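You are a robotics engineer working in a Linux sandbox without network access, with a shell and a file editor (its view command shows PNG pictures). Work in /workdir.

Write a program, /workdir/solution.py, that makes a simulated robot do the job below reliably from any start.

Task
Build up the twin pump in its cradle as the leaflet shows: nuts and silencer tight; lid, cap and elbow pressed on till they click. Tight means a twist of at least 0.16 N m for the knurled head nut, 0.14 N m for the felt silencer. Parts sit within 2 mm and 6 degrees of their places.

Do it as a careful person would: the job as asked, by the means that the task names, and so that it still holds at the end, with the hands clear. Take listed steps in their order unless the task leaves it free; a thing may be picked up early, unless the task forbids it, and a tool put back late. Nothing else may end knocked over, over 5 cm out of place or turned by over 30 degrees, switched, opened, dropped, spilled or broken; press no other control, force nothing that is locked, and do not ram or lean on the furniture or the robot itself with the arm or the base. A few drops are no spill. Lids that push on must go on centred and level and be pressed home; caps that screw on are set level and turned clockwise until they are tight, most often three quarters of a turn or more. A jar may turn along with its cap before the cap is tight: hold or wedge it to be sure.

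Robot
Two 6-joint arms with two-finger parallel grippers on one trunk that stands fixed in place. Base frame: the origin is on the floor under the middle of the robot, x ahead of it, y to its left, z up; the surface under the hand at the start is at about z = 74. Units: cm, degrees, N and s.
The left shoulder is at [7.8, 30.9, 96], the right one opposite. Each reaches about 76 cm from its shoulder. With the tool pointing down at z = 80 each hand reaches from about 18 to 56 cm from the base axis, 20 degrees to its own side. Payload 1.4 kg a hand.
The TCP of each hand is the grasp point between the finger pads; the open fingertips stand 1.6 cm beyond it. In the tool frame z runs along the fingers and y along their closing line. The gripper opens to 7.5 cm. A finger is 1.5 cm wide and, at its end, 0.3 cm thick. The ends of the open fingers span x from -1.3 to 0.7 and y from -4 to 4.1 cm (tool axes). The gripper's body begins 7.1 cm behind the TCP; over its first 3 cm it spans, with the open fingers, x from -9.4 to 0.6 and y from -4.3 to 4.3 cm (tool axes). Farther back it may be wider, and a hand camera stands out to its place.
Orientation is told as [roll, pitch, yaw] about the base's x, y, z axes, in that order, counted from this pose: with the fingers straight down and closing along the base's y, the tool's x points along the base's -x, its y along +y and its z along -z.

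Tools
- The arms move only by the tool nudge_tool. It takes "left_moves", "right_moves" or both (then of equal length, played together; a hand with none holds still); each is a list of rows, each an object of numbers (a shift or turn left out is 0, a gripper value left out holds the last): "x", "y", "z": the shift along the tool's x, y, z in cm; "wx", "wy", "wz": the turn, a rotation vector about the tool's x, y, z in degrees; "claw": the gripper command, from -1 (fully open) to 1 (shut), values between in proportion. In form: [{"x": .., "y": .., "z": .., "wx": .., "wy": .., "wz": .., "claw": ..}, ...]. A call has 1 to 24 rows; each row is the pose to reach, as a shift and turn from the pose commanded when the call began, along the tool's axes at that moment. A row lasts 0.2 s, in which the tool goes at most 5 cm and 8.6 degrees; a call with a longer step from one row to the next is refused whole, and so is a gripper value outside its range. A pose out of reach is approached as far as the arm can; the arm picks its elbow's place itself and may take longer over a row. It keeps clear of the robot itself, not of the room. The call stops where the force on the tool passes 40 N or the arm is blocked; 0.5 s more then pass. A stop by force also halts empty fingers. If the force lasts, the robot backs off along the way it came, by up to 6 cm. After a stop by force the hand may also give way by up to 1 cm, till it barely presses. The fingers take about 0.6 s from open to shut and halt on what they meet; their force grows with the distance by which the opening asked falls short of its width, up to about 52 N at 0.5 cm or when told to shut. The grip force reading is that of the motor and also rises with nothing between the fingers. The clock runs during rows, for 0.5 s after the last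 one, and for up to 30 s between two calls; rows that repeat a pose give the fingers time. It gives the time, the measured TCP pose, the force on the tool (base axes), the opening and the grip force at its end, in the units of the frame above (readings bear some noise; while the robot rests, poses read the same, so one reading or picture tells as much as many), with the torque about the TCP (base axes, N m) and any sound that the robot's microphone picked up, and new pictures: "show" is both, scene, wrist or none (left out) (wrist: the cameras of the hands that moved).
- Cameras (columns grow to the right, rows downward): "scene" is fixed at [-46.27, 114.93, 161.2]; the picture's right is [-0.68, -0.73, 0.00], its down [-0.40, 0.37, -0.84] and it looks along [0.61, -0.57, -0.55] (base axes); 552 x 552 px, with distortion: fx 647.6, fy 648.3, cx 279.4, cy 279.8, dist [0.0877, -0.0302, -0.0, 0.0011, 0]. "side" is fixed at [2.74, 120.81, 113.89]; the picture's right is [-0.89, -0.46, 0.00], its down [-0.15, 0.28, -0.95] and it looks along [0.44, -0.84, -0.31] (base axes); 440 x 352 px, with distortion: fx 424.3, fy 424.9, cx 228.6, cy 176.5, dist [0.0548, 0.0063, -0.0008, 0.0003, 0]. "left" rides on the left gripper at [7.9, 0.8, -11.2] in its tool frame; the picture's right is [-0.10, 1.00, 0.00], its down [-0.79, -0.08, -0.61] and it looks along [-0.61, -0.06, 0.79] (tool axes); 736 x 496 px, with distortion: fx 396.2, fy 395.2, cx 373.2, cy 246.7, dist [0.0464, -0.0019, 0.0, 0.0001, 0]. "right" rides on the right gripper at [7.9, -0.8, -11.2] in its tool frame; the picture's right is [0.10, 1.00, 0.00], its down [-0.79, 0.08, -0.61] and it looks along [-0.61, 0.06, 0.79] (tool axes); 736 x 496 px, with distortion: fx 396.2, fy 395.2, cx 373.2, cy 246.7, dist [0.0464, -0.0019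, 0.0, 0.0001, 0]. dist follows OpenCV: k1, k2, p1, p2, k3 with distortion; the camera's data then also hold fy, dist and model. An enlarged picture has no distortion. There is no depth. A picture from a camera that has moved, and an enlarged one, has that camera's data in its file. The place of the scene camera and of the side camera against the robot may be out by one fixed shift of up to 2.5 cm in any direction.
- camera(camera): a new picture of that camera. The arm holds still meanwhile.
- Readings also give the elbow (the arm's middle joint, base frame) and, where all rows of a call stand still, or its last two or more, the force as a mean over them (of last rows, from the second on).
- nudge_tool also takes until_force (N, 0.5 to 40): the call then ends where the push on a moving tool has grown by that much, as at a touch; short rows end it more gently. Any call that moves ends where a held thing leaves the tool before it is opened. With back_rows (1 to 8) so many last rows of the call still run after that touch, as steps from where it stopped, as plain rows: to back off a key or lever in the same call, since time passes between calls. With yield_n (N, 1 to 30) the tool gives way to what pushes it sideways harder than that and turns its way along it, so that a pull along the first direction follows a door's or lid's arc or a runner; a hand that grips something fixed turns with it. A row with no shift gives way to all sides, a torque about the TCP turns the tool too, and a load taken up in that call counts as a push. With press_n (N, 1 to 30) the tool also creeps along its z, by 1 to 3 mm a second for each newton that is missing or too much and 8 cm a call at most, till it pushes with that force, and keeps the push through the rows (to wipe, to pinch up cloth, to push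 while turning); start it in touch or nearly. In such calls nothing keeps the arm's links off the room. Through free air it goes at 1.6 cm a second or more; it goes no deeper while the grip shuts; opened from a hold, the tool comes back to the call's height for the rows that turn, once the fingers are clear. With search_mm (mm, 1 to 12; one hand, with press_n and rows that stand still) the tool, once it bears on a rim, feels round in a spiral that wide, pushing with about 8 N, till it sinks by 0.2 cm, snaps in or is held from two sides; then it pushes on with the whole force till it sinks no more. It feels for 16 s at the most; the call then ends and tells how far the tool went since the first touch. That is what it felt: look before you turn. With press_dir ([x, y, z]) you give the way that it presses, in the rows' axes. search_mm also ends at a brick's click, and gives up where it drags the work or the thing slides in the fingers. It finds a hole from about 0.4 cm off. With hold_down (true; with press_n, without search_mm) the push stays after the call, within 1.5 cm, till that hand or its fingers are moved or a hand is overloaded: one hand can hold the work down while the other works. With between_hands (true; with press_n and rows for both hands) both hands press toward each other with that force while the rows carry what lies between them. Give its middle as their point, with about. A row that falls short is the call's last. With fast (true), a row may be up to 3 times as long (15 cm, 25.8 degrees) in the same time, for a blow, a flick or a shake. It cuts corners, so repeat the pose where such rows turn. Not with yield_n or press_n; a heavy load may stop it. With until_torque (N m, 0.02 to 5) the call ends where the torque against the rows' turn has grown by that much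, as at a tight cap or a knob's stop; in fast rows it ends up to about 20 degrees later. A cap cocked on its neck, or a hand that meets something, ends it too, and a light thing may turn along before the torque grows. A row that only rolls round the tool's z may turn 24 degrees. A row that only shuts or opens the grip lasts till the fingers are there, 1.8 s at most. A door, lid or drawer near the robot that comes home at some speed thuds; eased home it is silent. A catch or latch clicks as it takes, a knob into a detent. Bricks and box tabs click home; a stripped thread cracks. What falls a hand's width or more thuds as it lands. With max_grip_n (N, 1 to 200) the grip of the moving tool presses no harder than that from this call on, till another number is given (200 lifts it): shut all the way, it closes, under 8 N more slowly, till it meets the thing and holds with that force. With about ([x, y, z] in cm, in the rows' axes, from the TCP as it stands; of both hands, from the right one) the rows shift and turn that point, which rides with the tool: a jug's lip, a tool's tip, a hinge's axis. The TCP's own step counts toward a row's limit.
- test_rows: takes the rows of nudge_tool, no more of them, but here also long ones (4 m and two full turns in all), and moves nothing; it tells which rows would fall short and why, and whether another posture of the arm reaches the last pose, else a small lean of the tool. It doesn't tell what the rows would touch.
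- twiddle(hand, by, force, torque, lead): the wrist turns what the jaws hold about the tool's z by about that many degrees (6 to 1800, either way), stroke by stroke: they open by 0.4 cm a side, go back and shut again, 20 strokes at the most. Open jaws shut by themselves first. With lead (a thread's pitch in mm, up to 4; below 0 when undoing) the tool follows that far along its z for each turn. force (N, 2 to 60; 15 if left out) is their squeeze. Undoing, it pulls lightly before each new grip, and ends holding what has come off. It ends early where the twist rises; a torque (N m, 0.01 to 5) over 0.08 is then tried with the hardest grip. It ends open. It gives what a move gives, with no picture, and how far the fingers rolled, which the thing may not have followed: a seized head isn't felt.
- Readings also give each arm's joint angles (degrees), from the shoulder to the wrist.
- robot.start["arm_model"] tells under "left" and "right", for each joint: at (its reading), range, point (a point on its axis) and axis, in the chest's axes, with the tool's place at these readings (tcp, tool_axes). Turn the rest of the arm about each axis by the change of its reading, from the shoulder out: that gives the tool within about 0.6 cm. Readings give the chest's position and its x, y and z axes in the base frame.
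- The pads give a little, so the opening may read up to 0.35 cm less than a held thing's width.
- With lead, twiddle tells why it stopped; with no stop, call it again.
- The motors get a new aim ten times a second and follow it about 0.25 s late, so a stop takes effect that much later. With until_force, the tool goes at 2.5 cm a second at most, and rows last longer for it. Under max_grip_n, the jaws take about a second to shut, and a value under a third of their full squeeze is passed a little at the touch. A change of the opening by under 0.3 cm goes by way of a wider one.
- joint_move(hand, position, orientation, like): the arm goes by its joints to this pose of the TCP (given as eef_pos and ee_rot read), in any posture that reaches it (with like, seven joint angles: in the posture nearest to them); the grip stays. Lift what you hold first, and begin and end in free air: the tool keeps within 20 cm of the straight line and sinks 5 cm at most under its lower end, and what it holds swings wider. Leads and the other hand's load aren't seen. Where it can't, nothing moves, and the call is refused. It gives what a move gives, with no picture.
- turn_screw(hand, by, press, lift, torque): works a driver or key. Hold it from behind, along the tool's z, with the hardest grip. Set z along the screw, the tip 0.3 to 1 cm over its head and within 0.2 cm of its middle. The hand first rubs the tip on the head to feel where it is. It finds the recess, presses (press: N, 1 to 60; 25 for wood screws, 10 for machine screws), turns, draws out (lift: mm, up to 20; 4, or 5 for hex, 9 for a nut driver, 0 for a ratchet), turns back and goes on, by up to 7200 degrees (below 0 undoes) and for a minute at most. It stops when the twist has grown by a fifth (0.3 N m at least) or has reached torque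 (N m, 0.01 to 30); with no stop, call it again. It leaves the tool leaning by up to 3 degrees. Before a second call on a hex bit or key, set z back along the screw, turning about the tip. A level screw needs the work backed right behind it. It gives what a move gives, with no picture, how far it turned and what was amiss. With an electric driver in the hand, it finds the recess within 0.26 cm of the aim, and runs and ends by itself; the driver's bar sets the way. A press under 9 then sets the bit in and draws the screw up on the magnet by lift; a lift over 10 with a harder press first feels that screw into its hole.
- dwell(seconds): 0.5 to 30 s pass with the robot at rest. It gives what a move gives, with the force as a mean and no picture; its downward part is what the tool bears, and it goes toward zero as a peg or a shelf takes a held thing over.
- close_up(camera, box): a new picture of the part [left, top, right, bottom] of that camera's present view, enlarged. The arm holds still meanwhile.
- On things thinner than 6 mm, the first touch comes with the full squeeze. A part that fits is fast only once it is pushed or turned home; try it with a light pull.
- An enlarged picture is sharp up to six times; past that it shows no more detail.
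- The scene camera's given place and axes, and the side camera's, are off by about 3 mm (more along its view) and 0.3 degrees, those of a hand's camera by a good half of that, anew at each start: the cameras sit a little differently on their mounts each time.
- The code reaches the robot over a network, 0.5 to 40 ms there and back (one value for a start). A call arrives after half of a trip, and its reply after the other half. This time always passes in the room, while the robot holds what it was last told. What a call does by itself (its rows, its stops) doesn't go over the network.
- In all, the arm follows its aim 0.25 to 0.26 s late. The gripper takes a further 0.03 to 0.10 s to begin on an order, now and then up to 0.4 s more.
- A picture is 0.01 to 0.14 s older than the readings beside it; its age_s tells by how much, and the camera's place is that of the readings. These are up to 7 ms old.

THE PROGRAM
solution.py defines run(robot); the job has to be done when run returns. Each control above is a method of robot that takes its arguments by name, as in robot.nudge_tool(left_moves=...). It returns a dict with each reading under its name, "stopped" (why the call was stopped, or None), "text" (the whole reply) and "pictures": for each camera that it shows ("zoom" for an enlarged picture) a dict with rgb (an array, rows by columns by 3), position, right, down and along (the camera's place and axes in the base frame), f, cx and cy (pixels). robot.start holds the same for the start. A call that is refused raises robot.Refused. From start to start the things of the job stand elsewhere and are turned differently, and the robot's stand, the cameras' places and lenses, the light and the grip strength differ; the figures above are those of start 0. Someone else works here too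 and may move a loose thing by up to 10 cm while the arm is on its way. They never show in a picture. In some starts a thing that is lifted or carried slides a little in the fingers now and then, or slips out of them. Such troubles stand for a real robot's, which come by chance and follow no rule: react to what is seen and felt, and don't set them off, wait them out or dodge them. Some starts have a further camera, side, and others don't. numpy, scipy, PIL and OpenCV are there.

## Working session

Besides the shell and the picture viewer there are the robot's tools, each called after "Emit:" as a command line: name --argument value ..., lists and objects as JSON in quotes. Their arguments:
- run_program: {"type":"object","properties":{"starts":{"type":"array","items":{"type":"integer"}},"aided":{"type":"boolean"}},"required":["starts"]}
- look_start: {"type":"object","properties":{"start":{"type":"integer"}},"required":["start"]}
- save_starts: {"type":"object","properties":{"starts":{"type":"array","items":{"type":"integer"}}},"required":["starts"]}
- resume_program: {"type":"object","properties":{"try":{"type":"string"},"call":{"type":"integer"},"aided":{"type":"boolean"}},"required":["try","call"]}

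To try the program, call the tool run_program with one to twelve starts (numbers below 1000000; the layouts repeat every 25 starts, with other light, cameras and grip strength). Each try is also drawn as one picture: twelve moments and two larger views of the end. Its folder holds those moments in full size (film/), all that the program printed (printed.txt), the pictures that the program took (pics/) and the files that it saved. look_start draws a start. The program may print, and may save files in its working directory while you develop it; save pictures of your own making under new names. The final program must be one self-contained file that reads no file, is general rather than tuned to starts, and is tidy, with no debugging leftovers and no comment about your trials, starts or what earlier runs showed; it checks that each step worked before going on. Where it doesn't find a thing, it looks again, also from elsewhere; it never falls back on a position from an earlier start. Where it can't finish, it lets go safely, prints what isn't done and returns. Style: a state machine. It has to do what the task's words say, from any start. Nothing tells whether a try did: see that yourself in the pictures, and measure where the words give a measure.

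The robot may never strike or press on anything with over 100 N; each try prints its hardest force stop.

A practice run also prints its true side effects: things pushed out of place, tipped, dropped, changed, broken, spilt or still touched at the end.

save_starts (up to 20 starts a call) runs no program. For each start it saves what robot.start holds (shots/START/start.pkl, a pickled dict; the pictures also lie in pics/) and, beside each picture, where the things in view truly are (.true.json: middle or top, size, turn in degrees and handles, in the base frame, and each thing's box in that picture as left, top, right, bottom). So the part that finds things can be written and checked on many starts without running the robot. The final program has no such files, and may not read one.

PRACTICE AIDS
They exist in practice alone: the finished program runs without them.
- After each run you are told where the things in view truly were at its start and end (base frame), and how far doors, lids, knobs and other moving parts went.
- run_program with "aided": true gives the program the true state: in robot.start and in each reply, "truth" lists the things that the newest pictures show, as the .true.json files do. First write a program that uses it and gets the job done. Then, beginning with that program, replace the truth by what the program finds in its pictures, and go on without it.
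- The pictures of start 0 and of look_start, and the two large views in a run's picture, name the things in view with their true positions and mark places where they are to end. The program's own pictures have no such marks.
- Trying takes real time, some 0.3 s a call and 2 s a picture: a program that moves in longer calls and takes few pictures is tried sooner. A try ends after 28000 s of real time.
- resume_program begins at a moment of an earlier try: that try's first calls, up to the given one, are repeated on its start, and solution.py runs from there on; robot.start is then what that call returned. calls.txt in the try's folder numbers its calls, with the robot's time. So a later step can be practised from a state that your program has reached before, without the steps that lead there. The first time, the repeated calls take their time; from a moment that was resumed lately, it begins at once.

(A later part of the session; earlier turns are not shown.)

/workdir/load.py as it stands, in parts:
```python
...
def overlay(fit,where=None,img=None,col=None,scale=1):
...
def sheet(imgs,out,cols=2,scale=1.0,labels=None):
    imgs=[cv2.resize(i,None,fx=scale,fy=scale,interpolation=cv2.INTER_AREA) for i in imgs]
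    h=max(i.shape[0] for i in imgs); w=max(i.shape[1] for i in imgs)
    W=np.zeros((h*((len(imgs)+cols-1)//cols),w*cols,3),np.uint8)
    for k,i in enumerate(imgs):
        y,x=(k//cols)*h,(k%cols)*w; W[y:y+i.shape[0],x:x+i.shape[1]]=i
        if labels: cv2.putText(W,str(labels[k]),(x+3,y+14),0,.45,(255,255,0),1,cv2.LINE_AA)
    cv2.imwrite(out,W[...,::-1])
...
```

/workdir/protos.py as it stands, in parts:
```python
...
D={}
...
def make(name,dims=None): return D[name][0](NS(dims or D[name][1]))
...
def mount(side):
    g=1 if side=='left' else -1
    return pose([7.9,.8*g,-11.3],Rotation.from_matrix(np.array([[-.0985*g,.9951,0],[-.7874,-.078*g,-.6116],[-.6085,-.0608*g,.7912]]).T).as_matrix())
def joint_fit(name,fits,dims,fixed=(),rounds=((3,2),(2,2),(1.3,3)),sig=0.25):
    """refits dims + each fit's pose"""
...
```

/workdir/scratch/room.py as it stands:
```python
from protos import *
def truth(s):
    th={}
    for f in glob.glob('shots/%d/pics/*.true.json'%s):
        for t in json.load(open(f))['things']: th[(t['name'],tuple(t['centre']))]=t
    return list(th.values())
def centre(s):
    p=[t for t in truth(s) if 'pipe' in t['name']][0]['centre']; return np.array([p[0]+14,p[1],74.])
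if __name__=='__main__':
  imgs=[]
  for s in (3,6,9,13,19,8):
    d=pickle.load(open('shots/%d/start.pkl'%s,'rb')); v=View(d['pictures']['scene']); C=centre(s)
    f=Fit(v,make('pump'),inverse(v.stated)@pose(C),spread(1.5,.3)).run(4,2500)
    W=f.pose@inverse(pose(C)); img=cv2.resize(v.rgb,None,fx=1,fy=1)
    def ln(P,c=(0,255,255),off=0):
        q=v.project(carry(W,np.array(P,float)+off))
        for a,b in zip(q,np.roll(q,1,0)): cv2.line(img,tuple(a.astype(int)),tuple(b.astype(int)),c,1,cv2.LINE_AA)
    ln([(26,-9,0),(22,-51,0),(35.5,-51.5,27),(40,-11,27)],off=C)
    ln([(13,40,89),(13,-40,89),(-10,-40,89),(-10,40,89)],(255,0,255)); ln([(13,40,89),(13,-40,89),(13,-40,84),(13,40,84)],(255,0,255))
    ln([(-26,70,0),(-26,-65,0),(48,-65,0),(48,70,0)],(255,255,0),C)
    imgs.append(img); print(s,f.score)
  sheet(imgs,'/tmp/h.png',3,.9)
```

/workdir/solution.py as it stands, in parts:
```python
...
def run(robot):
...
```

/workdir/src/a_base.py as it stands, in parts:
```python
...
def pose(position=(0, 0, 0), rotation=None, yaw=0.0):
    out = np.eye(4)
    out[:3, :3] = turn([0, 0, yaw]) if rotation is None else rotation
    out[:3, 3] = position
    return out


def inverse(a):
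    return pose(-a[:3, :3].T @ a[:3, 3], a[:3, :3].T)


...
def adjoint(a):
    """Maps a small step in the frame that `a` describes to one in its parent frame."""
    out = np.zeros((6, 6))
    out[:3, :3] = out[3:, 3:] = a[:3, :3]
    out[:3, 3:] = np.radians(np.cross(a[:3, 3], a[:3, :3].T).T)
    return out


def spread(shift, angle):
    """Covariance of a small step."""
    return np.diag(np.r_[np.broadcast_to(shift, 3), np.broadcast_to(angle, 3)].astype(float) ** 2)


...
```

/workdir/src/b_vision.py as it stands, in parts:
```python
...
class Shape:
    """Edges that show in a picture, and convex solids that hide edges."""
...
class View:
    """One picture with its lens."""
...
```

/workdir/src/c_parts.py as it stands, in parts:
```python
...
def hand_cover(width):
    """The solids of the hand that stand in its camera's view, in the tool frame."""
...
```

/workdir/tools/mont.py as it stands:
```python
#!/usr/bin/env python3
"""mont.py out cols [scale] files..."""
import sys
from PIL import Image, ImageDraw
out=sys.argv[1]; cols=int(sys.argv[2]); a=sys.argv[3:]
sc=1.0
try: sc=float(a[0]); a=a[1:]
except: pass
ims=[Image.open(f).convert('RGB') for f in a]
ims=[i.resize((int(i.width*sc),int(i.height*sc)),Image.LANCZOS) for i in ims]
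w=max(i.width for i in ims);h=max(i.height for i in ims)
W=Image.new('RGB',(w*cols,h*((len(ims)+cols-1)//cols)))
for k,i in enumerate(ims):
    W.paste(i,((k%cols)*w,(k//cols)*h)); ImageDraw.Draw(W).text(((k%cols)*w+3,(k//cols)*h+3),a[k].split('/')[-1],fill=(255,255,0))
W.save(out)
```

View /workdir/start0/pics/000_scene.png

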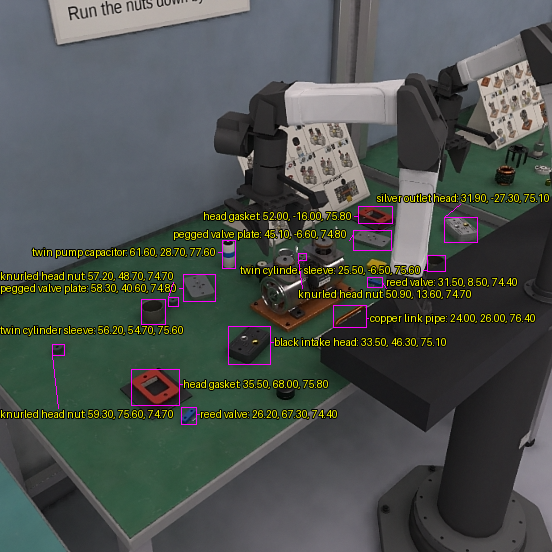

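```bash
cd /workdir && ls pics runs runs/003* runs/004* | head -80; cat > scratch/lay.py <<'E'
from room import *
for s in range(25):
    C=centre(s); print(s,C[:2],' '.join('%s(%.0f,%.0f,%.0f)'%(''.join(w[0] for w in t['name'].split()),t['centre'][0],t['centre'][1],t['yaw']) for t in sorted(truth(s),key=lambda t:t['name']) if 'pipe' not in t['name'] and 'gasket' not in t['name']))
E
./py scratch/lay.py
```

```text
pics:

runs:
003_start4
004_start2
005_start2
006_start2
007_start1
007_start12
007_start17
007_start4
008_start15
009_start1
009_start17
009_start2
009_start4
010_start2
010_start4
011_start2
011_start4
012_start2
012_start4

runs/003_start4:
calls.txt
film
film.png
pics
printed.txt
solution.py

runs/004_start2:
pics
0 [38. 26.] bih(34,46,-164) khn(57,49,30) khn(59,76,-131) khn(51,14,96) khn(37,-17,35) pvp(58,41,69) pvp(45,-7,-75) rv(26,67,17) rv(32,8,-76) soh(32,-27,65) tcs(56,55,103) tcs(26,-6,-122) tpc(62,29,-36)
1 [43. 31.] bih(64,56,-94) khn(54,37,66) khn(55,70,128) khn(43,-25,-86) khn(52,-22,115) pvp(43,60,-50) pvp(39,12,13) rv(55,64,-93) rv(62,21,-109) soh(32,-6,-24) tcs(27,52,-96) tcs(49,9,58) tpc(28,73,-70)
2 [43. 21.] bih(49,50,129) khn(32,34,147) khn(54,61,68) khn(58,0,-123) khn(48,-6,75) pvp(62,26,43) pvp(41,2,-96) rv(24,64,94) rv(27,7,57) soh(27,-20,62) tcs(60,44,71) tcs(61,11,-19) tpc(63,62,97)
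3 [43. 21.] bih(73,57,-47) khn(38,41,122) khn(53,61,-148) khn(46,1,110) khn(55,-11,161) pvp(65,19,98) pvp(35,-1,111) rv(31,39,47) rv(33,9,90) soh(34,-30,-137) tcs(24,45,41) tcs(56,28,-170) tpc(65,48,-7)
4 [43. 21.] bih(57,63,93) khn(64,29,43) khn(31,37,120) khn(65,-3,93) khn(62,24,-139) pvp(42,39,-164) pvp(49,4,-95) rv(52,35,-16) rv(25,-18,-35) soh(50,-9,-41) tcs(50,73,-46) tcs(40,3,-1) tpc(38,54,82)
5 [43. 31.] bih(56,77,-71) khn(23,39,130) khn(54,32,87) khn(34,26,-167) khn(44,-12,178) pvp(42,61,-96) pvp(31,-2,28) rv(29,46,-42) rv(56,26,5) soh(57,-2,98) tcs(60,53,50) tcs(42,-3,96) tpc(53,44,-4)
6 [43. 21.] bih(72,63,-62) khn(49,42,25) khn(52,71,-121) khn(51,-7,-93) khn(33,5,51) pvp(70,45,144) pvp(36,-19,162) rv(52,12,2) rv(49,-31,138) soh(43,-2,110) tcs(30,35,161) tcs(66,26,95) tpc(36,56,-117)
7 [43. 21.] bih(56,62,-112) khn(28,46,4) khn(50,46,87) khn(23,-20,-39) khn(64,-5,112) pvp(38,54,-83) pvp(66,16,-123) rv(64,43,40) rv(55,7,121) soh(38,-17,-5) tcs(58,40,168) tcs(69,33,-149) tpc(48,72,145)
8 [ 43. -29.] bih(73,-8,26) khn(55,7,78) khn(61,21,151) khn(44,-78,63) khn(27,-47,9) pvp(41,-8,153) pvp(37,-49,-20) rv(31,-0,-32) rv(46,-54,73) soh(56,-50,28) tcs(52,-8,-137) tcs(22,-70,-163) tpc(64,-10,99)
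9 [43. 21.] bih(58,60,30) khn(26,47,-179) khn(48,76,155) khn(39,-11,141) khn(25,-27,82) pvp(68,32,-21) pvp(58,5,159) rv(33,14,110) rv(36,-29,132) soh(37,0,167) tcs(56,38,141) tcs(53,-6,-167) tpc(59,69,-18)
10 [38. 26.] bih(51,75,179) khn(59,37,-160) khn(47,60,117) khn(31,-14,140) khn(53,-25,127) pvp(56,28,133) pvp(37,2,-48) rv(30,45,56) rv(19,5,-163) soh(41,-27,-150) tcs(57,60,-133) tcs(52,15,4) tpc(59,52,-144)
11 [43. 26.] bih(43,49,-24) khn(27,56,131) khn(43,58,-152) khn(56,10,149) khn(29,-2,-115) pvp(70,26,2) pvp(42,5,129) rv(33,45,19) rv(61,28,-42) soh(44,-8,152) tcs(63,42,-175) tcs(56,-7,-49) tpc(44,77,69)
12 [43. 21.] bih(68,60,-64) khn(51,41,125) khn(51,37,-65) khn(62,-12,178) khn(40,4,-41) pvp(38,40,-95) pvp(51,2,-106) rv(32,54,56) rv(54,-7,-178) soh(44,-15,-50) tcs(66,28,-150) tcs(34,2,-66) tpc(56,20,-44)
13 [43. 21.] bih(63,51,-4) khn(56,34,154) khn(74,59,150) khn(42,3,-173) khn(57,19,68) pvp(49,40,24) pvp(57,4,-75) rv(33,20,68) rv(57,24,6) soh(43,-6,-179) tcs(62,37,-80) tcs(46,-36,161) tpc(69,20,-103)
14 [38. 26.] bih(72,48,11) khn(45,79,104) khn(40,59,29) khn(19,4,-152) khn(20,-7,-73) pvp(56,44,-109) pvp(41,6,-67) rv(53,22,143) rv(31,6,-8) soh(34,-11,-91) tcs(20,59,68) tcs(60,20,16) tpc(40,49,155)
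15 [43. 21.] bih(70,53,2) fs(41,48,5) khn(42,39,-84) khn(33,35,90) khn(37,-3,0) khn(45,-15,-166) pvp(57,26,-173) pvp(29,4,-12) rv(28,-23,-60) soh(54,-7,164) tcs(59,39,-158) tcs(62,6,-79) tpc(65,30,-66)
16 [38. 26.] bih(72,57,171) khn(51,62,-76) khn(56,37,-90) khn(44,4,-14) khn(51,34,69) pvp(65,36,76) pvp(27,10,-76) rv(30,59,51) rv(22,-21,163) soh(36,-9,21) tcs(58,63,125) tcs(56,8,172) tpc(42,55,-102)
17 [ 43. -29.] bih(50,24,64) khn(61,17,-61) khn(33,-11,137) khn(48,-58,170) khn(54,-83,149) pvp(43,-9,-43) pvp(59,-55,-140) rv(52,3,48) rv(43,-52,120) soh(24,-63,162) tcs(26,-8,-124) tcs(50,-46,86) tpc(58,-24,39)
18 [38. 26.] bih(68,70,-144) khn(56,64,-72) khn(41,49,-76) khn(46,-19,146) khn(24,-7,100) pvp(58,48,-153) pvp(28,-20,112) rv(51,34,-43) rv(46,12,136) soh(20,-1,-85) tcs(31,52,-107) tcs(62,33,-145) tpc(42,44,-162)
19 [43. 21.] bih(61,63,59) khn(39,37,97) khn(49,56,73) khn(43,-1,-15) khn(21,-6,-149) pvp(66,40,-3) pvp(71,26,-150) rv(54,16,-83) rv(39,4,97) soh(39,-20,-5) tcs(29,38,-130) tcs(47,-12,66) tpc(38,43,52)
20 [43. 21.] bih(71,27,88) khn(61,52,-133) khn(38,73,-117) khn(55,14,10) khn(51,0,157) pvp(54,39,-5) pvp(43,-0,29) rv(61,47,47) rv(40,39,-100) soh(38,-22,79) tcs(59,20,-38) tcs(58,-3,75) tpc(22,30,51)
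21 [43. 21.] bih(68,57,-121) khn(23,41,31) khn(59,67,-44) khn(64,-10,162) khn(56,4,-99) pvp(43,40,-165) pvp(45,4,-64) rv(33,46,-80) rv(25,-13,156) soh(38,-12,27) tcs(62,31,-87) tcs(62,18,-12) tpc(41,51,35)
22 [38. 26.] bih(56,66,-82) khn(50,17,-48) khn(22,71,-97) khn(52,-6,96) khn(44,-5,-113) pvp(50,45,-162) pvp(43,5,72) rv(36,51,-114) rv(27,4,-21) soh(38,-20,-168) tcs(64,50,-168) tcs(58,19,100) tpc(21,53,-70)
23 [43. 21.] bih(65,66,74) khn(64,56,40) khn(58,56,-118) khn(46,-19,-74) khn(24,-4,58) pvp(33,40,24) pvp(48,-32,-31) rv(54,35,0) rv(60,24,-61) soh(51,2,-158) tcs(52,42,-32) tcs(62,38,-122) tpc(39,71,-65)
24 [43. 26.] bih(71,64,-16) khn(33,39,124) khn(39,51,-35) khn(32,6,126) khn(49,2,115) pvp(67,46,109) pvp(23,11,0) rv(56,58,-117) rv(42,9,-165) soh(31,-10,-97) tcs(57,34,70) tcs(56,13,4) tpc(24,43,-2)
```

```bash
cd /workdir && ls runs/003_start4/pics runs/004_start2/pics runs/005_start2/pics runs/006_start2/pics runs/007_start1/pics | head -120; ls /tmp/*.png
```

```text
runs/003_start4/pics:
000_left.json
000_left.png
000_right.json
000_right.png
000_scene.json
000_scene.png
000_side.json
000_side.png
001_zoom.json
001_zoom.png
002_zoom.json
002_zoom.png
003_zoom.json
003_zoom.png
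004_zoom.json
004_zoom.png
005_zoom.json
005_zoom.png
006_zoom.json
006_zoom.png
007_zoom.json
007_zoom.png
008_zoom.json
008_zoom.png

runs/004_start2/pics:
000_left.json
000_left.png
000_right.json
000_right.png
000_scene.json
000_scene.png
000_side.json
000_side.png

runs/005_start2/pics:
000_left.json
000_left.png
000_right.json
000_right.png
000_scene.json
000_scene.png
000_side.json
000_side.png
001_left.json
001_left.png
058_left.json
058_left.png
059_zoom.json
059_zoom.png
060_left.json
060_left.png
061_left.json
061_left.png
062_left.json
062_left.png
063_left.json
063_left.png
065_left.json
065_left.png
066_left.json
066_left.png

runs/006_start2/pics:
000_left.json
000_left.png
000_right.json
000_right.png
000_scene.json
000_scene.png
000_side.json
000_side.png
003_left.json
003_left.png
004_zoom.json
004_zoom.png
005_left.json
005_left.png
006_zoom.json
006_zoom.png
007_left.json
007_left.png
009_zoom.json
009_zoom.png
010_left.json
010_left.png
011_zoom.json
011_zoom.png
012_left.json
012_left.png
013_zoom.json
013_zoom.png
014_left.json
014_left.png
016_zoom.json
016_zoom.png
017_left.json
017_left.png
018_zoom.json
018_zoom.png
019_left.json
019_left.png
020_zoom.json
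020_zoom.png
021_left.json
021_left.png
022_zoom.json
022_zoom.png
023_left.json
023_left.png
025_zoom.json
025_zoom.png
028_left.json
028_left.png
029_zoom.json
029_zoom.png
032_right.json
032_right.png
033_zoom.json
/tmp/d_black.png
/tmp/d_cap.png
/tmp/d_capacitor.png
/tmp/d_elbow.png
/tmp/d_gasket.png
/tmp/d_head.png
/tmp/d_lid.png
/tmp/d_nut.png
/tmp/d_pipe.png
/tmp/d_plate.png
/tmp/d_reed.png
/tmp/d_silencer.png
/tmp/d_silver.png
/tmp/d_sleeve.png
/tmp/em1.png
/tmp/em17.png
/tmp/em2.png
/tmp/em4.png
/tmp/h.png
/tmp/h2.png
/tmp/m.png
/tmp/m1.png
/tmp/m2.png
/tmp/p.png
```

```bash
cd /workdir && ./py tools/mont.py /tmp/m.png 4 0.55 runs/006_start2/pics/*zoom.png; ls runs/006_start2/pics/*zoom.png
```

```text
runs/006_start2/pics/004_zoom.png
runs/006_start2/pics/006_zoom.png
runs/006_start2/pics/009_zoom.png
runs/006_start2/pics/011_zoom.png
runs/006_start2/pics/013_zoom.png
runs/006_start2/pics/016_zoom.png
runs/006_start2/pics/018_zoom.png
runs/006_start2/pics/020_zoom.png
runs/006_start2/pics/022_zoom.png
runs/006_start2/pics/025_zoom.png
runs/006_start2/pics/029_zoom.png
runs/006_start2/pics/033_zoom.png
runs/006_start2/pics/035_zoom.png
runs/006_start2/pics/037_zoom.png
runs/006_start2/pics/040_zoom.png
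runs/006_start2/pics/042_zoom.png
runs/006_start2/pics/044_zoom.png
runs/006_start2/pics/045_zoom.png
runs/006_start2/pics/046_zoom.png
```

View /tmp/m.png

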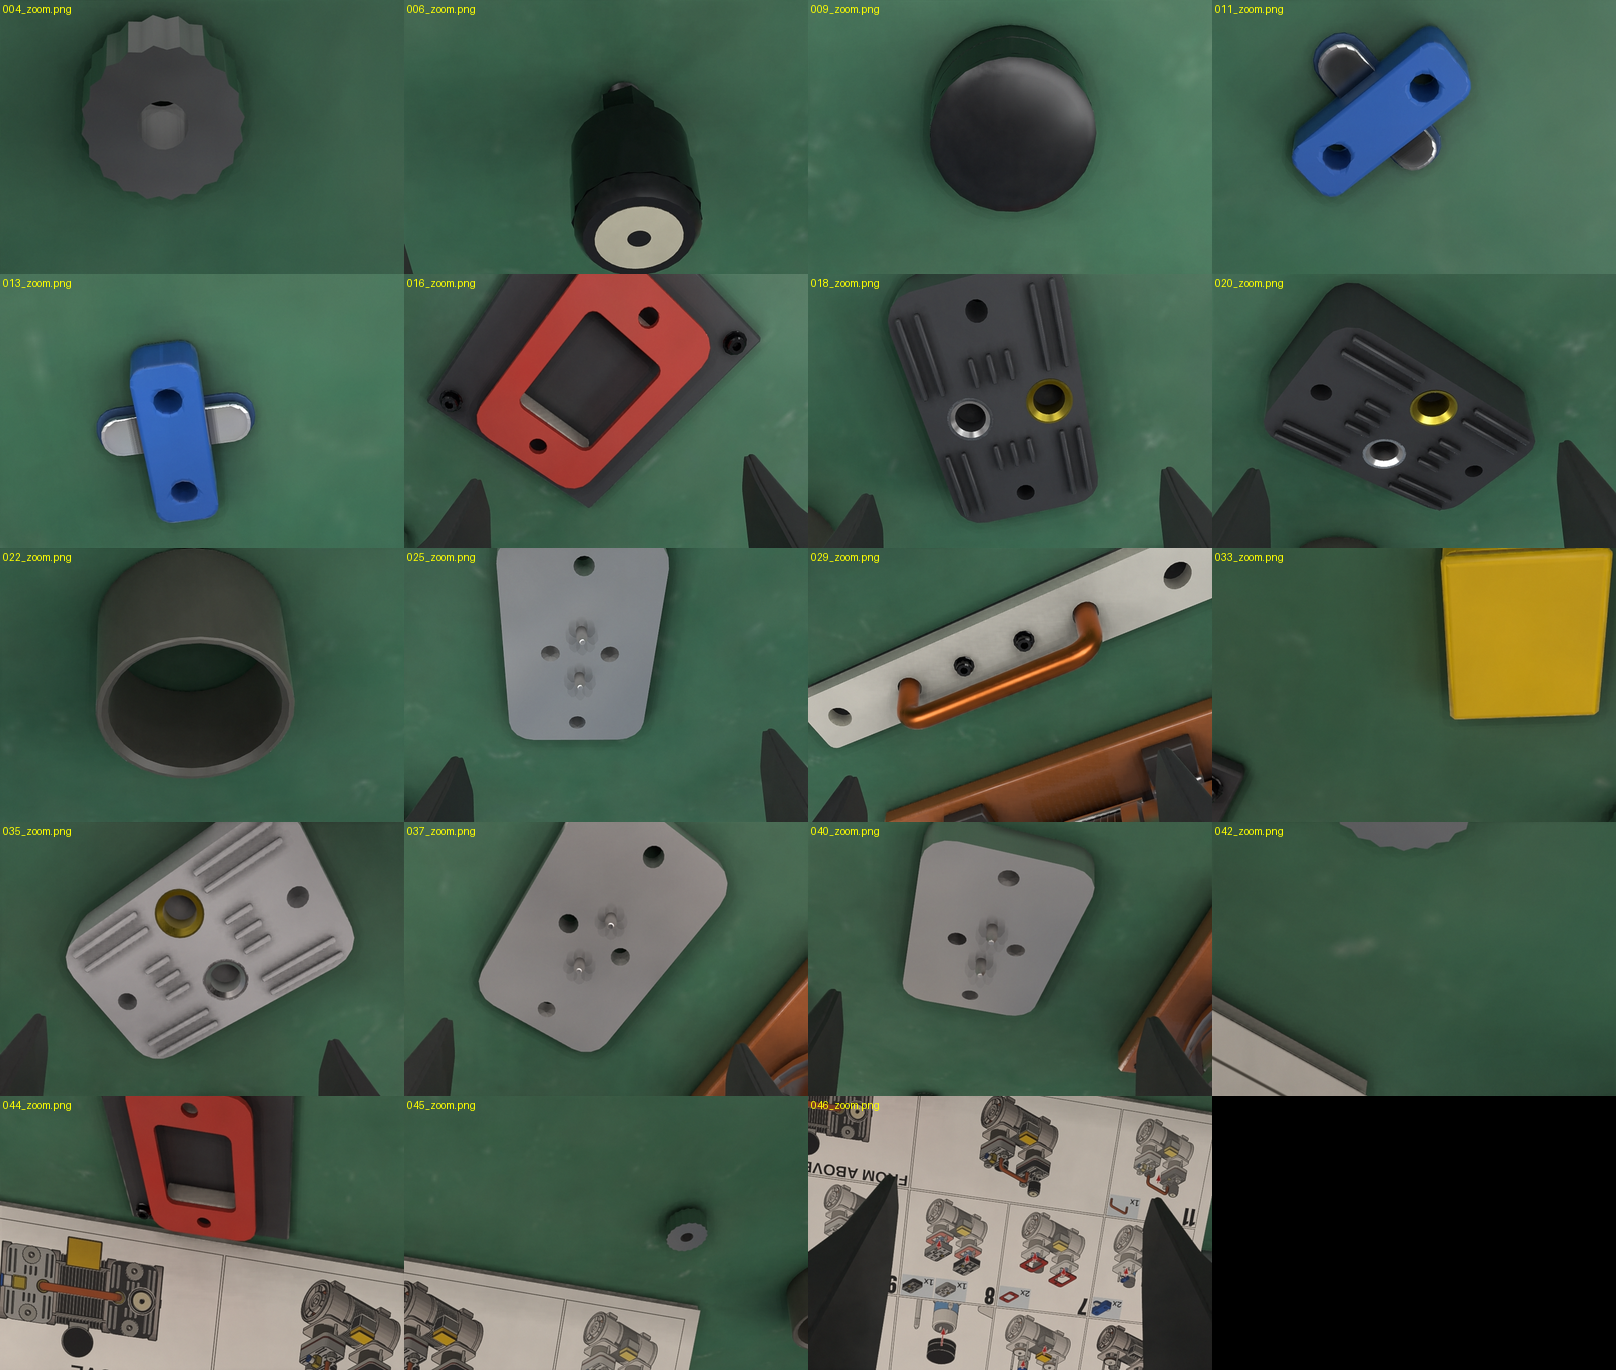

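```bash
cd /workdir && cat > scratch/dims2.py <<'E'
from protos import *
fits=[]; P=make('pump2')
for st in (1,4,12,17):
    C,log=pickle.load(open('runs/007_start%d/log.pkl'%st,'rb'))
    for o in log:
        if 'zoom' in o.get('pictures',{}):
            v=View(o['pictures']['zoom'])
            if v.stated[0,3]<10: continue
            side='left' if C[1]>0 else 'right'; T=v.stated@inverse(mount(side)); A=adjoint(inverse(pose(C))@T)
            f=Fit(v,P,inverse(v.stated)@pose(C),A@spread(.5,3)@A.T,Shape().add(hand_cover(7.5),inverse(mount(side)))).run(4,2500)
            if f.score>.55: fits.append(f)
print(len(fits),np.round([f.score for f in fits],2))
joint_fit('pump2',fits,D['pump2'][1],fixed=('sx','dz','sz'),rounds=((2.5,3),(1.5,4)))
print(np.round([f.score for f in fits],2))
sheet([overlay(f) for f in fits[:4]],'/tmp/h.png',2)
E
./py scratch/dims2.py; cat runs/007_start1/solution.py | head -50
```

```text
0 []
pump2 cx=6.200?, cy=11.000?, cz=0.800?, dl=8.800?, dw=5.600?, dr=1.000?, hr=1.870?, sr=0.295?, tz=18.300?, tr=0.165?, pr=2.200?, pz=13.000?, pr2=2.000?, pz2=13.270?, cupx=6.000?, cupz=10.050?, cupr=1.830?, cupi=1.580?, cupiz=9.900?, tx=-4.500?, tl=1.030?, tw=2.410?, tzz=10.370?, br=0.220?, bz=10.500?, bs=0.800?, bx=-4.500?, bl=3.400?, bw=4.000?, boxz=9.500?, gx=-4.500?, gl=2.900?, gw=3.500?, gz=10.100?, kx=4.210?, kl=2.430?, kw=2.580?, kz=1.710?, scr=0.460?, scz=1.000?, scx=5.190?, scy=10.000?, nr=0.360?, nz=13.700?
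[]
import numpy as np, cv2, time, pickle, os
from scipy.spatial.transform import Rotation as Rot
R0=np.diag([-1.,1,-1])
def rot_rpy(r): return Rot.from_euler('xyz',r,degrees=True).as_matrix()@R0
def rpy_of(R): return Rot.from_matrix(R@R0).as_euler('xyz',degrees=True)
def rv(R): return Rot.from_matrix(R).as_rotvec(degrees=True)
def rm(v): return Rot.from_rotvec(v,degrees=True).as_matrix()
class Arm:
    def __init__(s,robot,side,log):
        s.r=robot; s.side=side; s.log=log; s.take(robot.start); s.cp=s.p.copy(); s.cR=s.R.copy()
    def take(s,d):
        s.last=d
        s.p=np.array(d[s.side+'_eef_pos']); s.R=rot_rpy(d[s.side+'_ee_rot']); s.q=np.array(d[s.side+'_joint angles'])
        s.w=d[s.side+'_width']; s.f=np.array(d[s.side+'_wrist_force'])
    def go(s,p,R=None,claw=None,step=3.0,hold=0,**kw):
        p=np.array(p,float); R=s.cR if R is None else R
        d=s.cR.T@(p-s.cp); w=rv(s.cR.T@R)
        n=max(1,int(np.ceil(max(np.linalg.norm(d)/step,np.linalg.norm(w)/8.0))))
        if n+hold>24:
            s.go(s.cp+(p-s.cp)/2,s.cR@rm(w/2),claw,step); return s.go(p,R,claw,step,hold,**kw)
        rows=[]
        for i in list(range(1,n+1))+[n]*hold:
            a=i/n; r=dict(zip(('x','y','z','wx','wy','wz'),map(float,np.r_[d*a,w*a])))
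            if claw is not None: r['claw']=claw
            rows.append(r)
        out=s.r.nudge_tool(**{s.side+'_moves':rows},**kw)
        s.cp=p; s.cR=R; s.take(out); s.log.append(out)
        return out
    def pic(s):
        out=s.r.camera(camera=s.side); out['q']=s.q; out['side']=s.side; s.log.append(out); return out['pictures'][s.side]
    def zoom(s,box):
        out=s.r.close_up(camera=s.side,box=box); out['q']=s.q; out['side']=s.side; s.log.append(out); return out['pictures']['zoom']
L1,L2,BEND,L3,L4,OFF=26.4,25.23,13.77,7.39,16.64,4.39
LIM=np.array([[-148,173],[-88,118],[2,175],[-88,88],[2,178],[-118,118]],float)
def ik(side,p,R):
    """six joint angles, or None"""
    s=1 if side=='right' else -1
    z=R[:,2]; x=R[:,0]
    W=np.asarray(p)-L4*z-OFF*x-np.array([6,-30*s,96.])
    az=np.arctan2(W[1],W[0]); er=np.array([np.cos(az),np.sin(az),0]); et=np.array([-er[1],er[0],0])
    ph=np.arctan2(z@er,z[2])%(2*np.pi); sw=np.arcsin(np.clip(z@et,-1,1))
    r=np.hypot(W[0],W[1])-2-L3*np.sin(ph); h=W[2]-L3*np.cos(ph)
    c=(r*r+h*h-L1*L1-L2*L2)/(2*L1*L2)
    if abs(c)>1: return None
    e=np.arccos(c); q2=np.arctan2(r,h)-np.arctan2(L2*np.sin(e),L1+L2*np.cos(e))
    q3=np.degrees(e)+BEND; q2=np.degrees(q2)
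    x0=er*np.cos(ph)-np.array([0,0,1.])*np.sin(ph); y0=np.cross(z,x0)
    roll=np.degrees(np.arctan2(x@y0,x@x0))
    return np.array([s*np.degrees(az),q2,q3,np.degrees(ph)-q2-q3,90-s*np.degrees(sw),s*roll])
def margin(side,p,R):Traceback (most recent call last):
  File "/workdir/scratch/dims2.py", line 15, in <module>
    sheet([overlay(f) for f in fits[:4]],'/tmp/h.png',2)
    ~~~~~^^^^^^^^^^^^^^^^^^^^^^^^^^^^^^^^^^^^^^^^^^^^^^^
  File "/workdir/load.py", line 16, in sheet
    h=max(i.shape[0] for i in imgs); w=max(i.shape[1] for i in imgs)
ValueError: max() iterable argument is empty
```

```bash
cd /workdir && cat > /tmp/a.py <<'E'
from protos import *
C,log=pickle.load(open('runs/007_start1/log.pkl','rb'))
print(C,len(log))
for o in log:
    p=o.get('pictures') or {}
    if p: print({k:(v['rgb'].shape,np.round(v['position'],1),round(v['f'])) for k,v in p.items()})
E
./py /tmp/a.py | head -30; sed -n 50,100p runs/007_start1/solution.py; cat scratch/em3.py | head -20
```

```text
[43.5 31.  84. ] 21
{'zoom': ((552, 552, 3), array([ 75.3,  69.4, 175. ]), 2218)}
{'zoom': ((552, 552, 3), array([ 75.3,  69.4, 175. ]), 3618)}
{'zoom': ((552, 552, 3), array([ 75.3,  69.4, 175. ]), 3791)}
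{'left': ((496, 736, 3), array([ 32.4,  32.1, 109.8]), 396)}
{'zoom': ((499, 736, 3), array([ 32.4,  32.1, 109.8]), 703)}
{'left': ((496, 736, 3), array([ 37.8,  39.5, 107.8]), 396)}
{'zoom': ((499, 736, 3), array([ 37.8,  39.5, 107.8]), 703)}
{'left': ((496, 736, 3), array([ 36. ,  24. , 107.7]), 396)}
{'zoom': ((499, 736, 3), array([ 36. ,  24. , 107.7]), 703)}
{'left': ((496, 736, 3), array([ 28.6,  32.1, 103.7]), 396)}
{'zoom': ((499, 736, 3), array([ 28.6,  32.1, 103.7]), 703)}
{'left': ((496, 736, 3), array([ 28.3,  31.9, 110. ]), 396)}
{'zoom': ((499, 736, 3), array([ 28.3,  31.9, 110. ]), 703)}
{'right': ((496, 736, 3), array([ 27.6,   2.3, 106.2]), 396)}
{'zoom': ((499, 736, 3), array([ 27.6,   2.3, 106.2]), 703)}
{'right': ((496, 736, 3), array([ 36. ,  -1.8, 107.3]), 396)}
{'zoom': ((499, 736, 3), array([ 36. ,  -1.8, 107.3]), 703)}
def margin(side,p,R):
    q=ik(side,p,R)
    if q is None: return -99
    return min((q-LIM[:,0]).min(),(LIM[:,1]-q).min(),q[2]-BEND)
CAM={'left':np.array([7.9,.8,-11.25]),'right':np.array([7.9,-.8,-11.35])}
def project(c,P):
    P=np.atleast_2d(P)-c['position']; x=P@c['right']/(P@c['along']); y=P@c['down']/(P@c['along'])
    k=c.get('dist',np.zeros(5)); r2=x*x+y*y; g=1+k[0]*r2+k[1]*r2*r2
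    return np.c_[c['f']*(x*g+2*k[2]*x*y+k[3]*(r2+2*x*x))+c['cx'],c.get('fy',c['f'])*(y*g+k[2]*(r2+2*y*y)+2*k[3]*x*y)+c['cy']]
def tool(yaw,tilt=0): return rot_rpy([0,-tilt,yaw])
def run(robot):
    log=[]
    pipe=[t for t in robot.start['truth'] if 'pipe' in t['name']][0]['centre']
    C=np.array([pipe[0]+14.5,pipe[1],84])
    L=Arm(robot,'left',log); Rr=Arm(robot,'right',log)
    L.go([22,58,99],tool(50),step=4.5); Rr.go([22,-58,99],tool(-50),step=4.5)
    c=robot.start['pictures']['scene']
    for P,sz in ((C+[0,0,-1],13),(C+[0,6,3],7.5),(C+[0,-6,3],7.5)):
        u=project(c,P)[0]; w=sz/np.linalg.norm(P-c['position'])*c['f']
        o=robot.close_up(camera='scene',box=[int(u[0]-w),int(u[1]-w),int(u[0]+w),int(u[1]+w)]); o['side']='scene'; log.append(o)
    for A in ((L,Rr) if C[1]>0 else (Rr,L)):
        base=np.array([6,30 if A is L else -30])
        az=np.degrees(np.arctan2(*(C[:2]-base)[::-1]))
        near=abs(az)<25
        for yaw,tilt,dist in (((0,0,27),(-50,0,25),(50,0,25),(0,15,24),(0,-8,26)) if near else ((az,22,30),(az+25,25,33))):
            R=tool(yaw,tilt); d=np.array([-0.40,-0.05*(1 if A is L else -1),0.915])
            p=C+[0,0,1]-R@(d*dist+CAM[A.side])
            while margin(A.side,p,R)<3: p[:2]-=0.02*(p[:2]-base)
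            o=A.go(p,R,show='wrist',step=4.5); o['side']=A.side
            A.zoom([160,0,580,283])
        A.go(np.r_[base+[20,0],100],tool(0),step=4.5)
    pickle.dump((C,log),open('log.pkl','wb'))
import sys; sys.path.insert(0,'scratch')
from em2 import *
def jac(side,q):
    P,A,T=chain(side,q); J=np.zeros((6,6))
    for k in range(6):
        d=np.zeros(6); d[k]=1e-4; T2=chain(side,q+d)[2]
        J[:3,k]=(T2[:3,3]-T[:3,3])/1e-4; J[3:,k]=turn_of(T2[:3,:3]@T[:3,:3].T)/1e-4
    return P,J,T
def feats(side,q,kinds,o):
    P,J,T=jac(side,q); cols=[]; sd=[]
    R=T[:3,:3]; B=np.zeros((6,6)); B[:3,:3]=B[3:,3:]=R
    if 'joint' in kinds: cols+=list(J.T); sd+=[2.5]*6
    if 'tool' in kinds: cols+=list(B.T); sd+=[.2]*3+[1]*3
    if 'world' in kinds:
        W=np.eye(6); W[:3,3:]=np.radians(np.cross(np.eye(3),T[:3,3]-[40,26,74]).T); cols+=list(W.T); sd+=[.2]*3+[.3]*3
    # gravity torque per joint
    masses=[((P[1]+P[2])/2,1.0,1),((P[2]+P[3])/2,1.0,2),(P[4],.6,3),(carry(T,[-2,0,-12]),.7,5)]
    tau=np.zeros(6)
    for k in range(6):
        ax=unit(J[3:,k])
```

```bash
cd /workdir && cat > scratch/dims2.py <<'E'
from protos import *
fits=[]; P=make('pump2')
for st in (1,4,12,17):
    C,log=pickle.load(open('runs/007_start%d/log.pkl'%st,'rb')); C=C-[.5,0,10]
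    for o in log:
        if 'zoom' in o.get('pictures',{}) and o['side']!='scene':
            v=View(o['pictures']['zoom'])
            side=o['side']; T=v.stated@inverse(mount(side)); A=adjoint(inverse(pose(C))@T)
            f=Fit(v,P,inverse(v.stated)@pose(C),A@spread(.5,3)@A.T,Shape().add(hand_cover(7.5),inverse(mount(side)))).run(4,2500)
            if f.score>.55: fits.append(f)
print(len(fits),np.round([f.score for f in fits],2))
joint_fit('pump2',fits,D['pump2'][1],fixed=('sx','dz','sz'),rounds=((2.5,3),(1.5,4)))
print(np.round([f.score for f in fits],2))
sheet([overlay(f) for f in fits[:4]],'/tmp/h.png',2)
E
time ./py scratch/dims2.py
```

```text
28 [0.88 0.87 0.89 0.87 0.91 0.84 0.83 0.9  0.89 0.89 0.89 0.91 0.86 0.85 0.9  0.89 0.88 0.87 0.9  0.88 0.83 0.9  0.88 0.89 0.89 0.93 0.85 0.83]
pump2 cx=6.205, cy=11.005, cz=0.766, dl=8.815, dw=5.622, dr=1.024, hr=1.870, sr=0.294, tz=18.321, tr=0.164, pr=2.184, pz=12.990, pr2=1.930, pz2=13.251, cupx=5.994, cupz=10.066, cupr=1.822, cupi=1.570, cupiz=9.847, tx=-4.504, tl=1.034, tw=2.416, tzz=10.371, br=0.223, bz=10.512, bs=0.801, bx=-4.620, bl=3.345, bw=3.997, boxz=9.872, gx=-4.491, gl=2.867, gw=3.430, gz=10.090, kx=4.117, kl=2.639, kw=2.580, kz=1.697, scr=0.462, scz=0.979, scx=5.197, scy=10.004, nr=0.387, nz=13.615
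[0.91 0.9  0.94 0.91 0.93 0.88 0.88 0.94 0.91 0.94 0.93 0.94 0.9  0.9  0.93 0.91 0.93 0.92 0.93 0.92 0.88 0.93 0.93 0.93 0.93 0.95 0.91 0.89]
real	0m32.749s
user	0m43.154s
sys	0m1.047s
```

View /tmp/h.png

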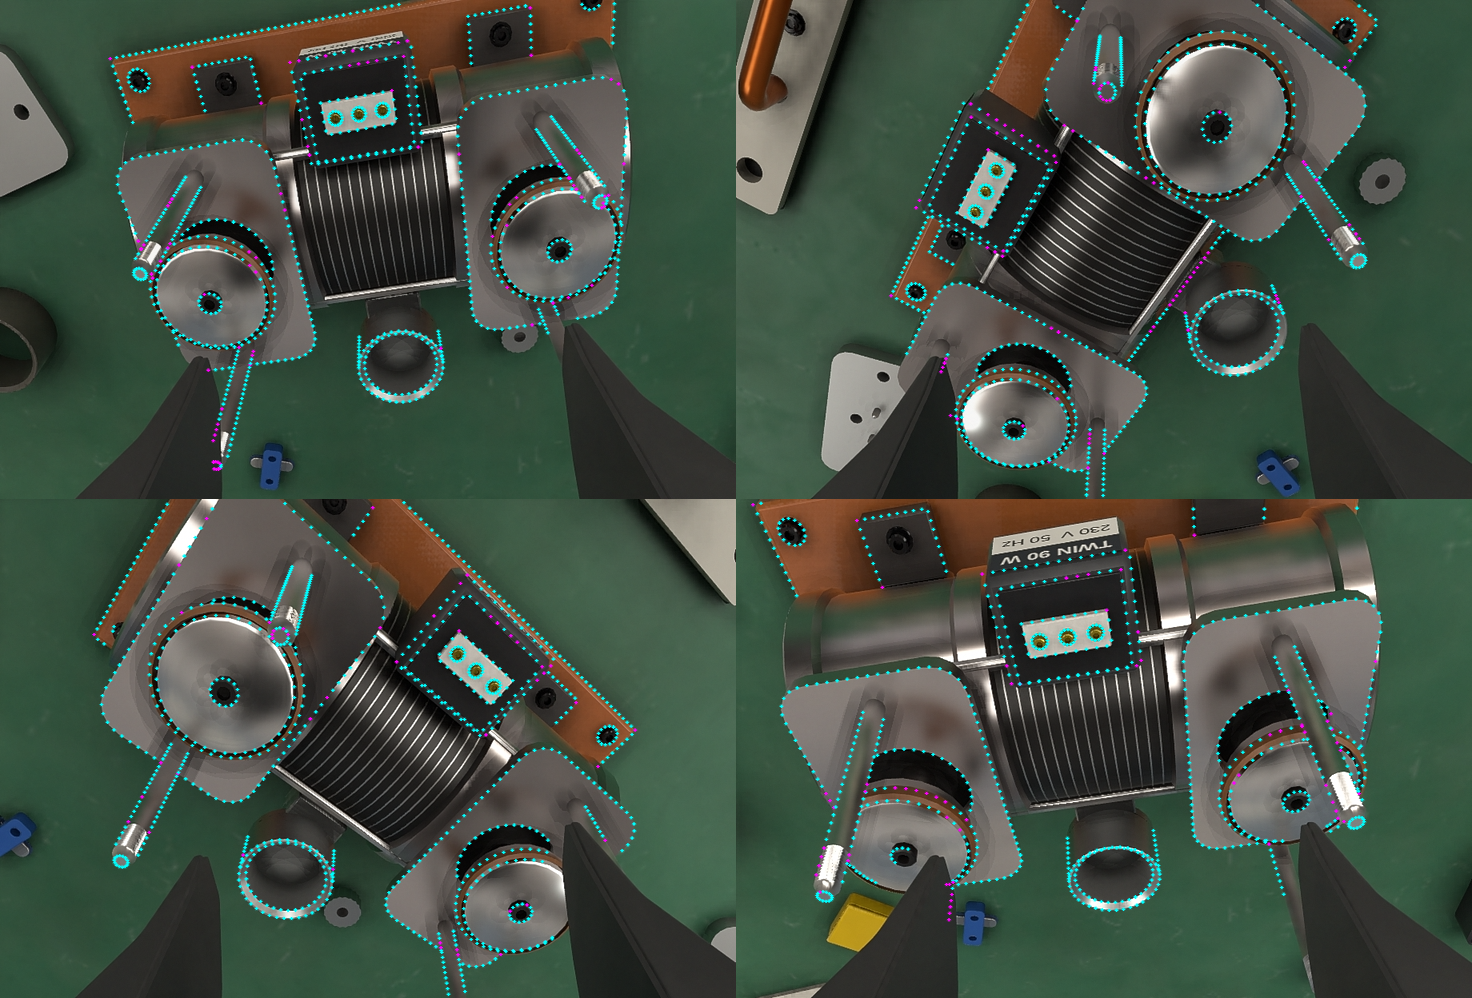

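```bash
cd /workdir && ./py tools/mont.py /tmp/m.png 4 0.62 shots/{3,5,7,8,10,13,19,22}/pics/000_scene.png; ls shots/3/pics
```

```text
000_left.json
000_left.png
000_left.true.json
000_right.json
000_right.png
000_right.true.json
000_scene.json
000_scene.png
000_scene.true.json
000_side.json
000_side.png
000_side.true.json
```

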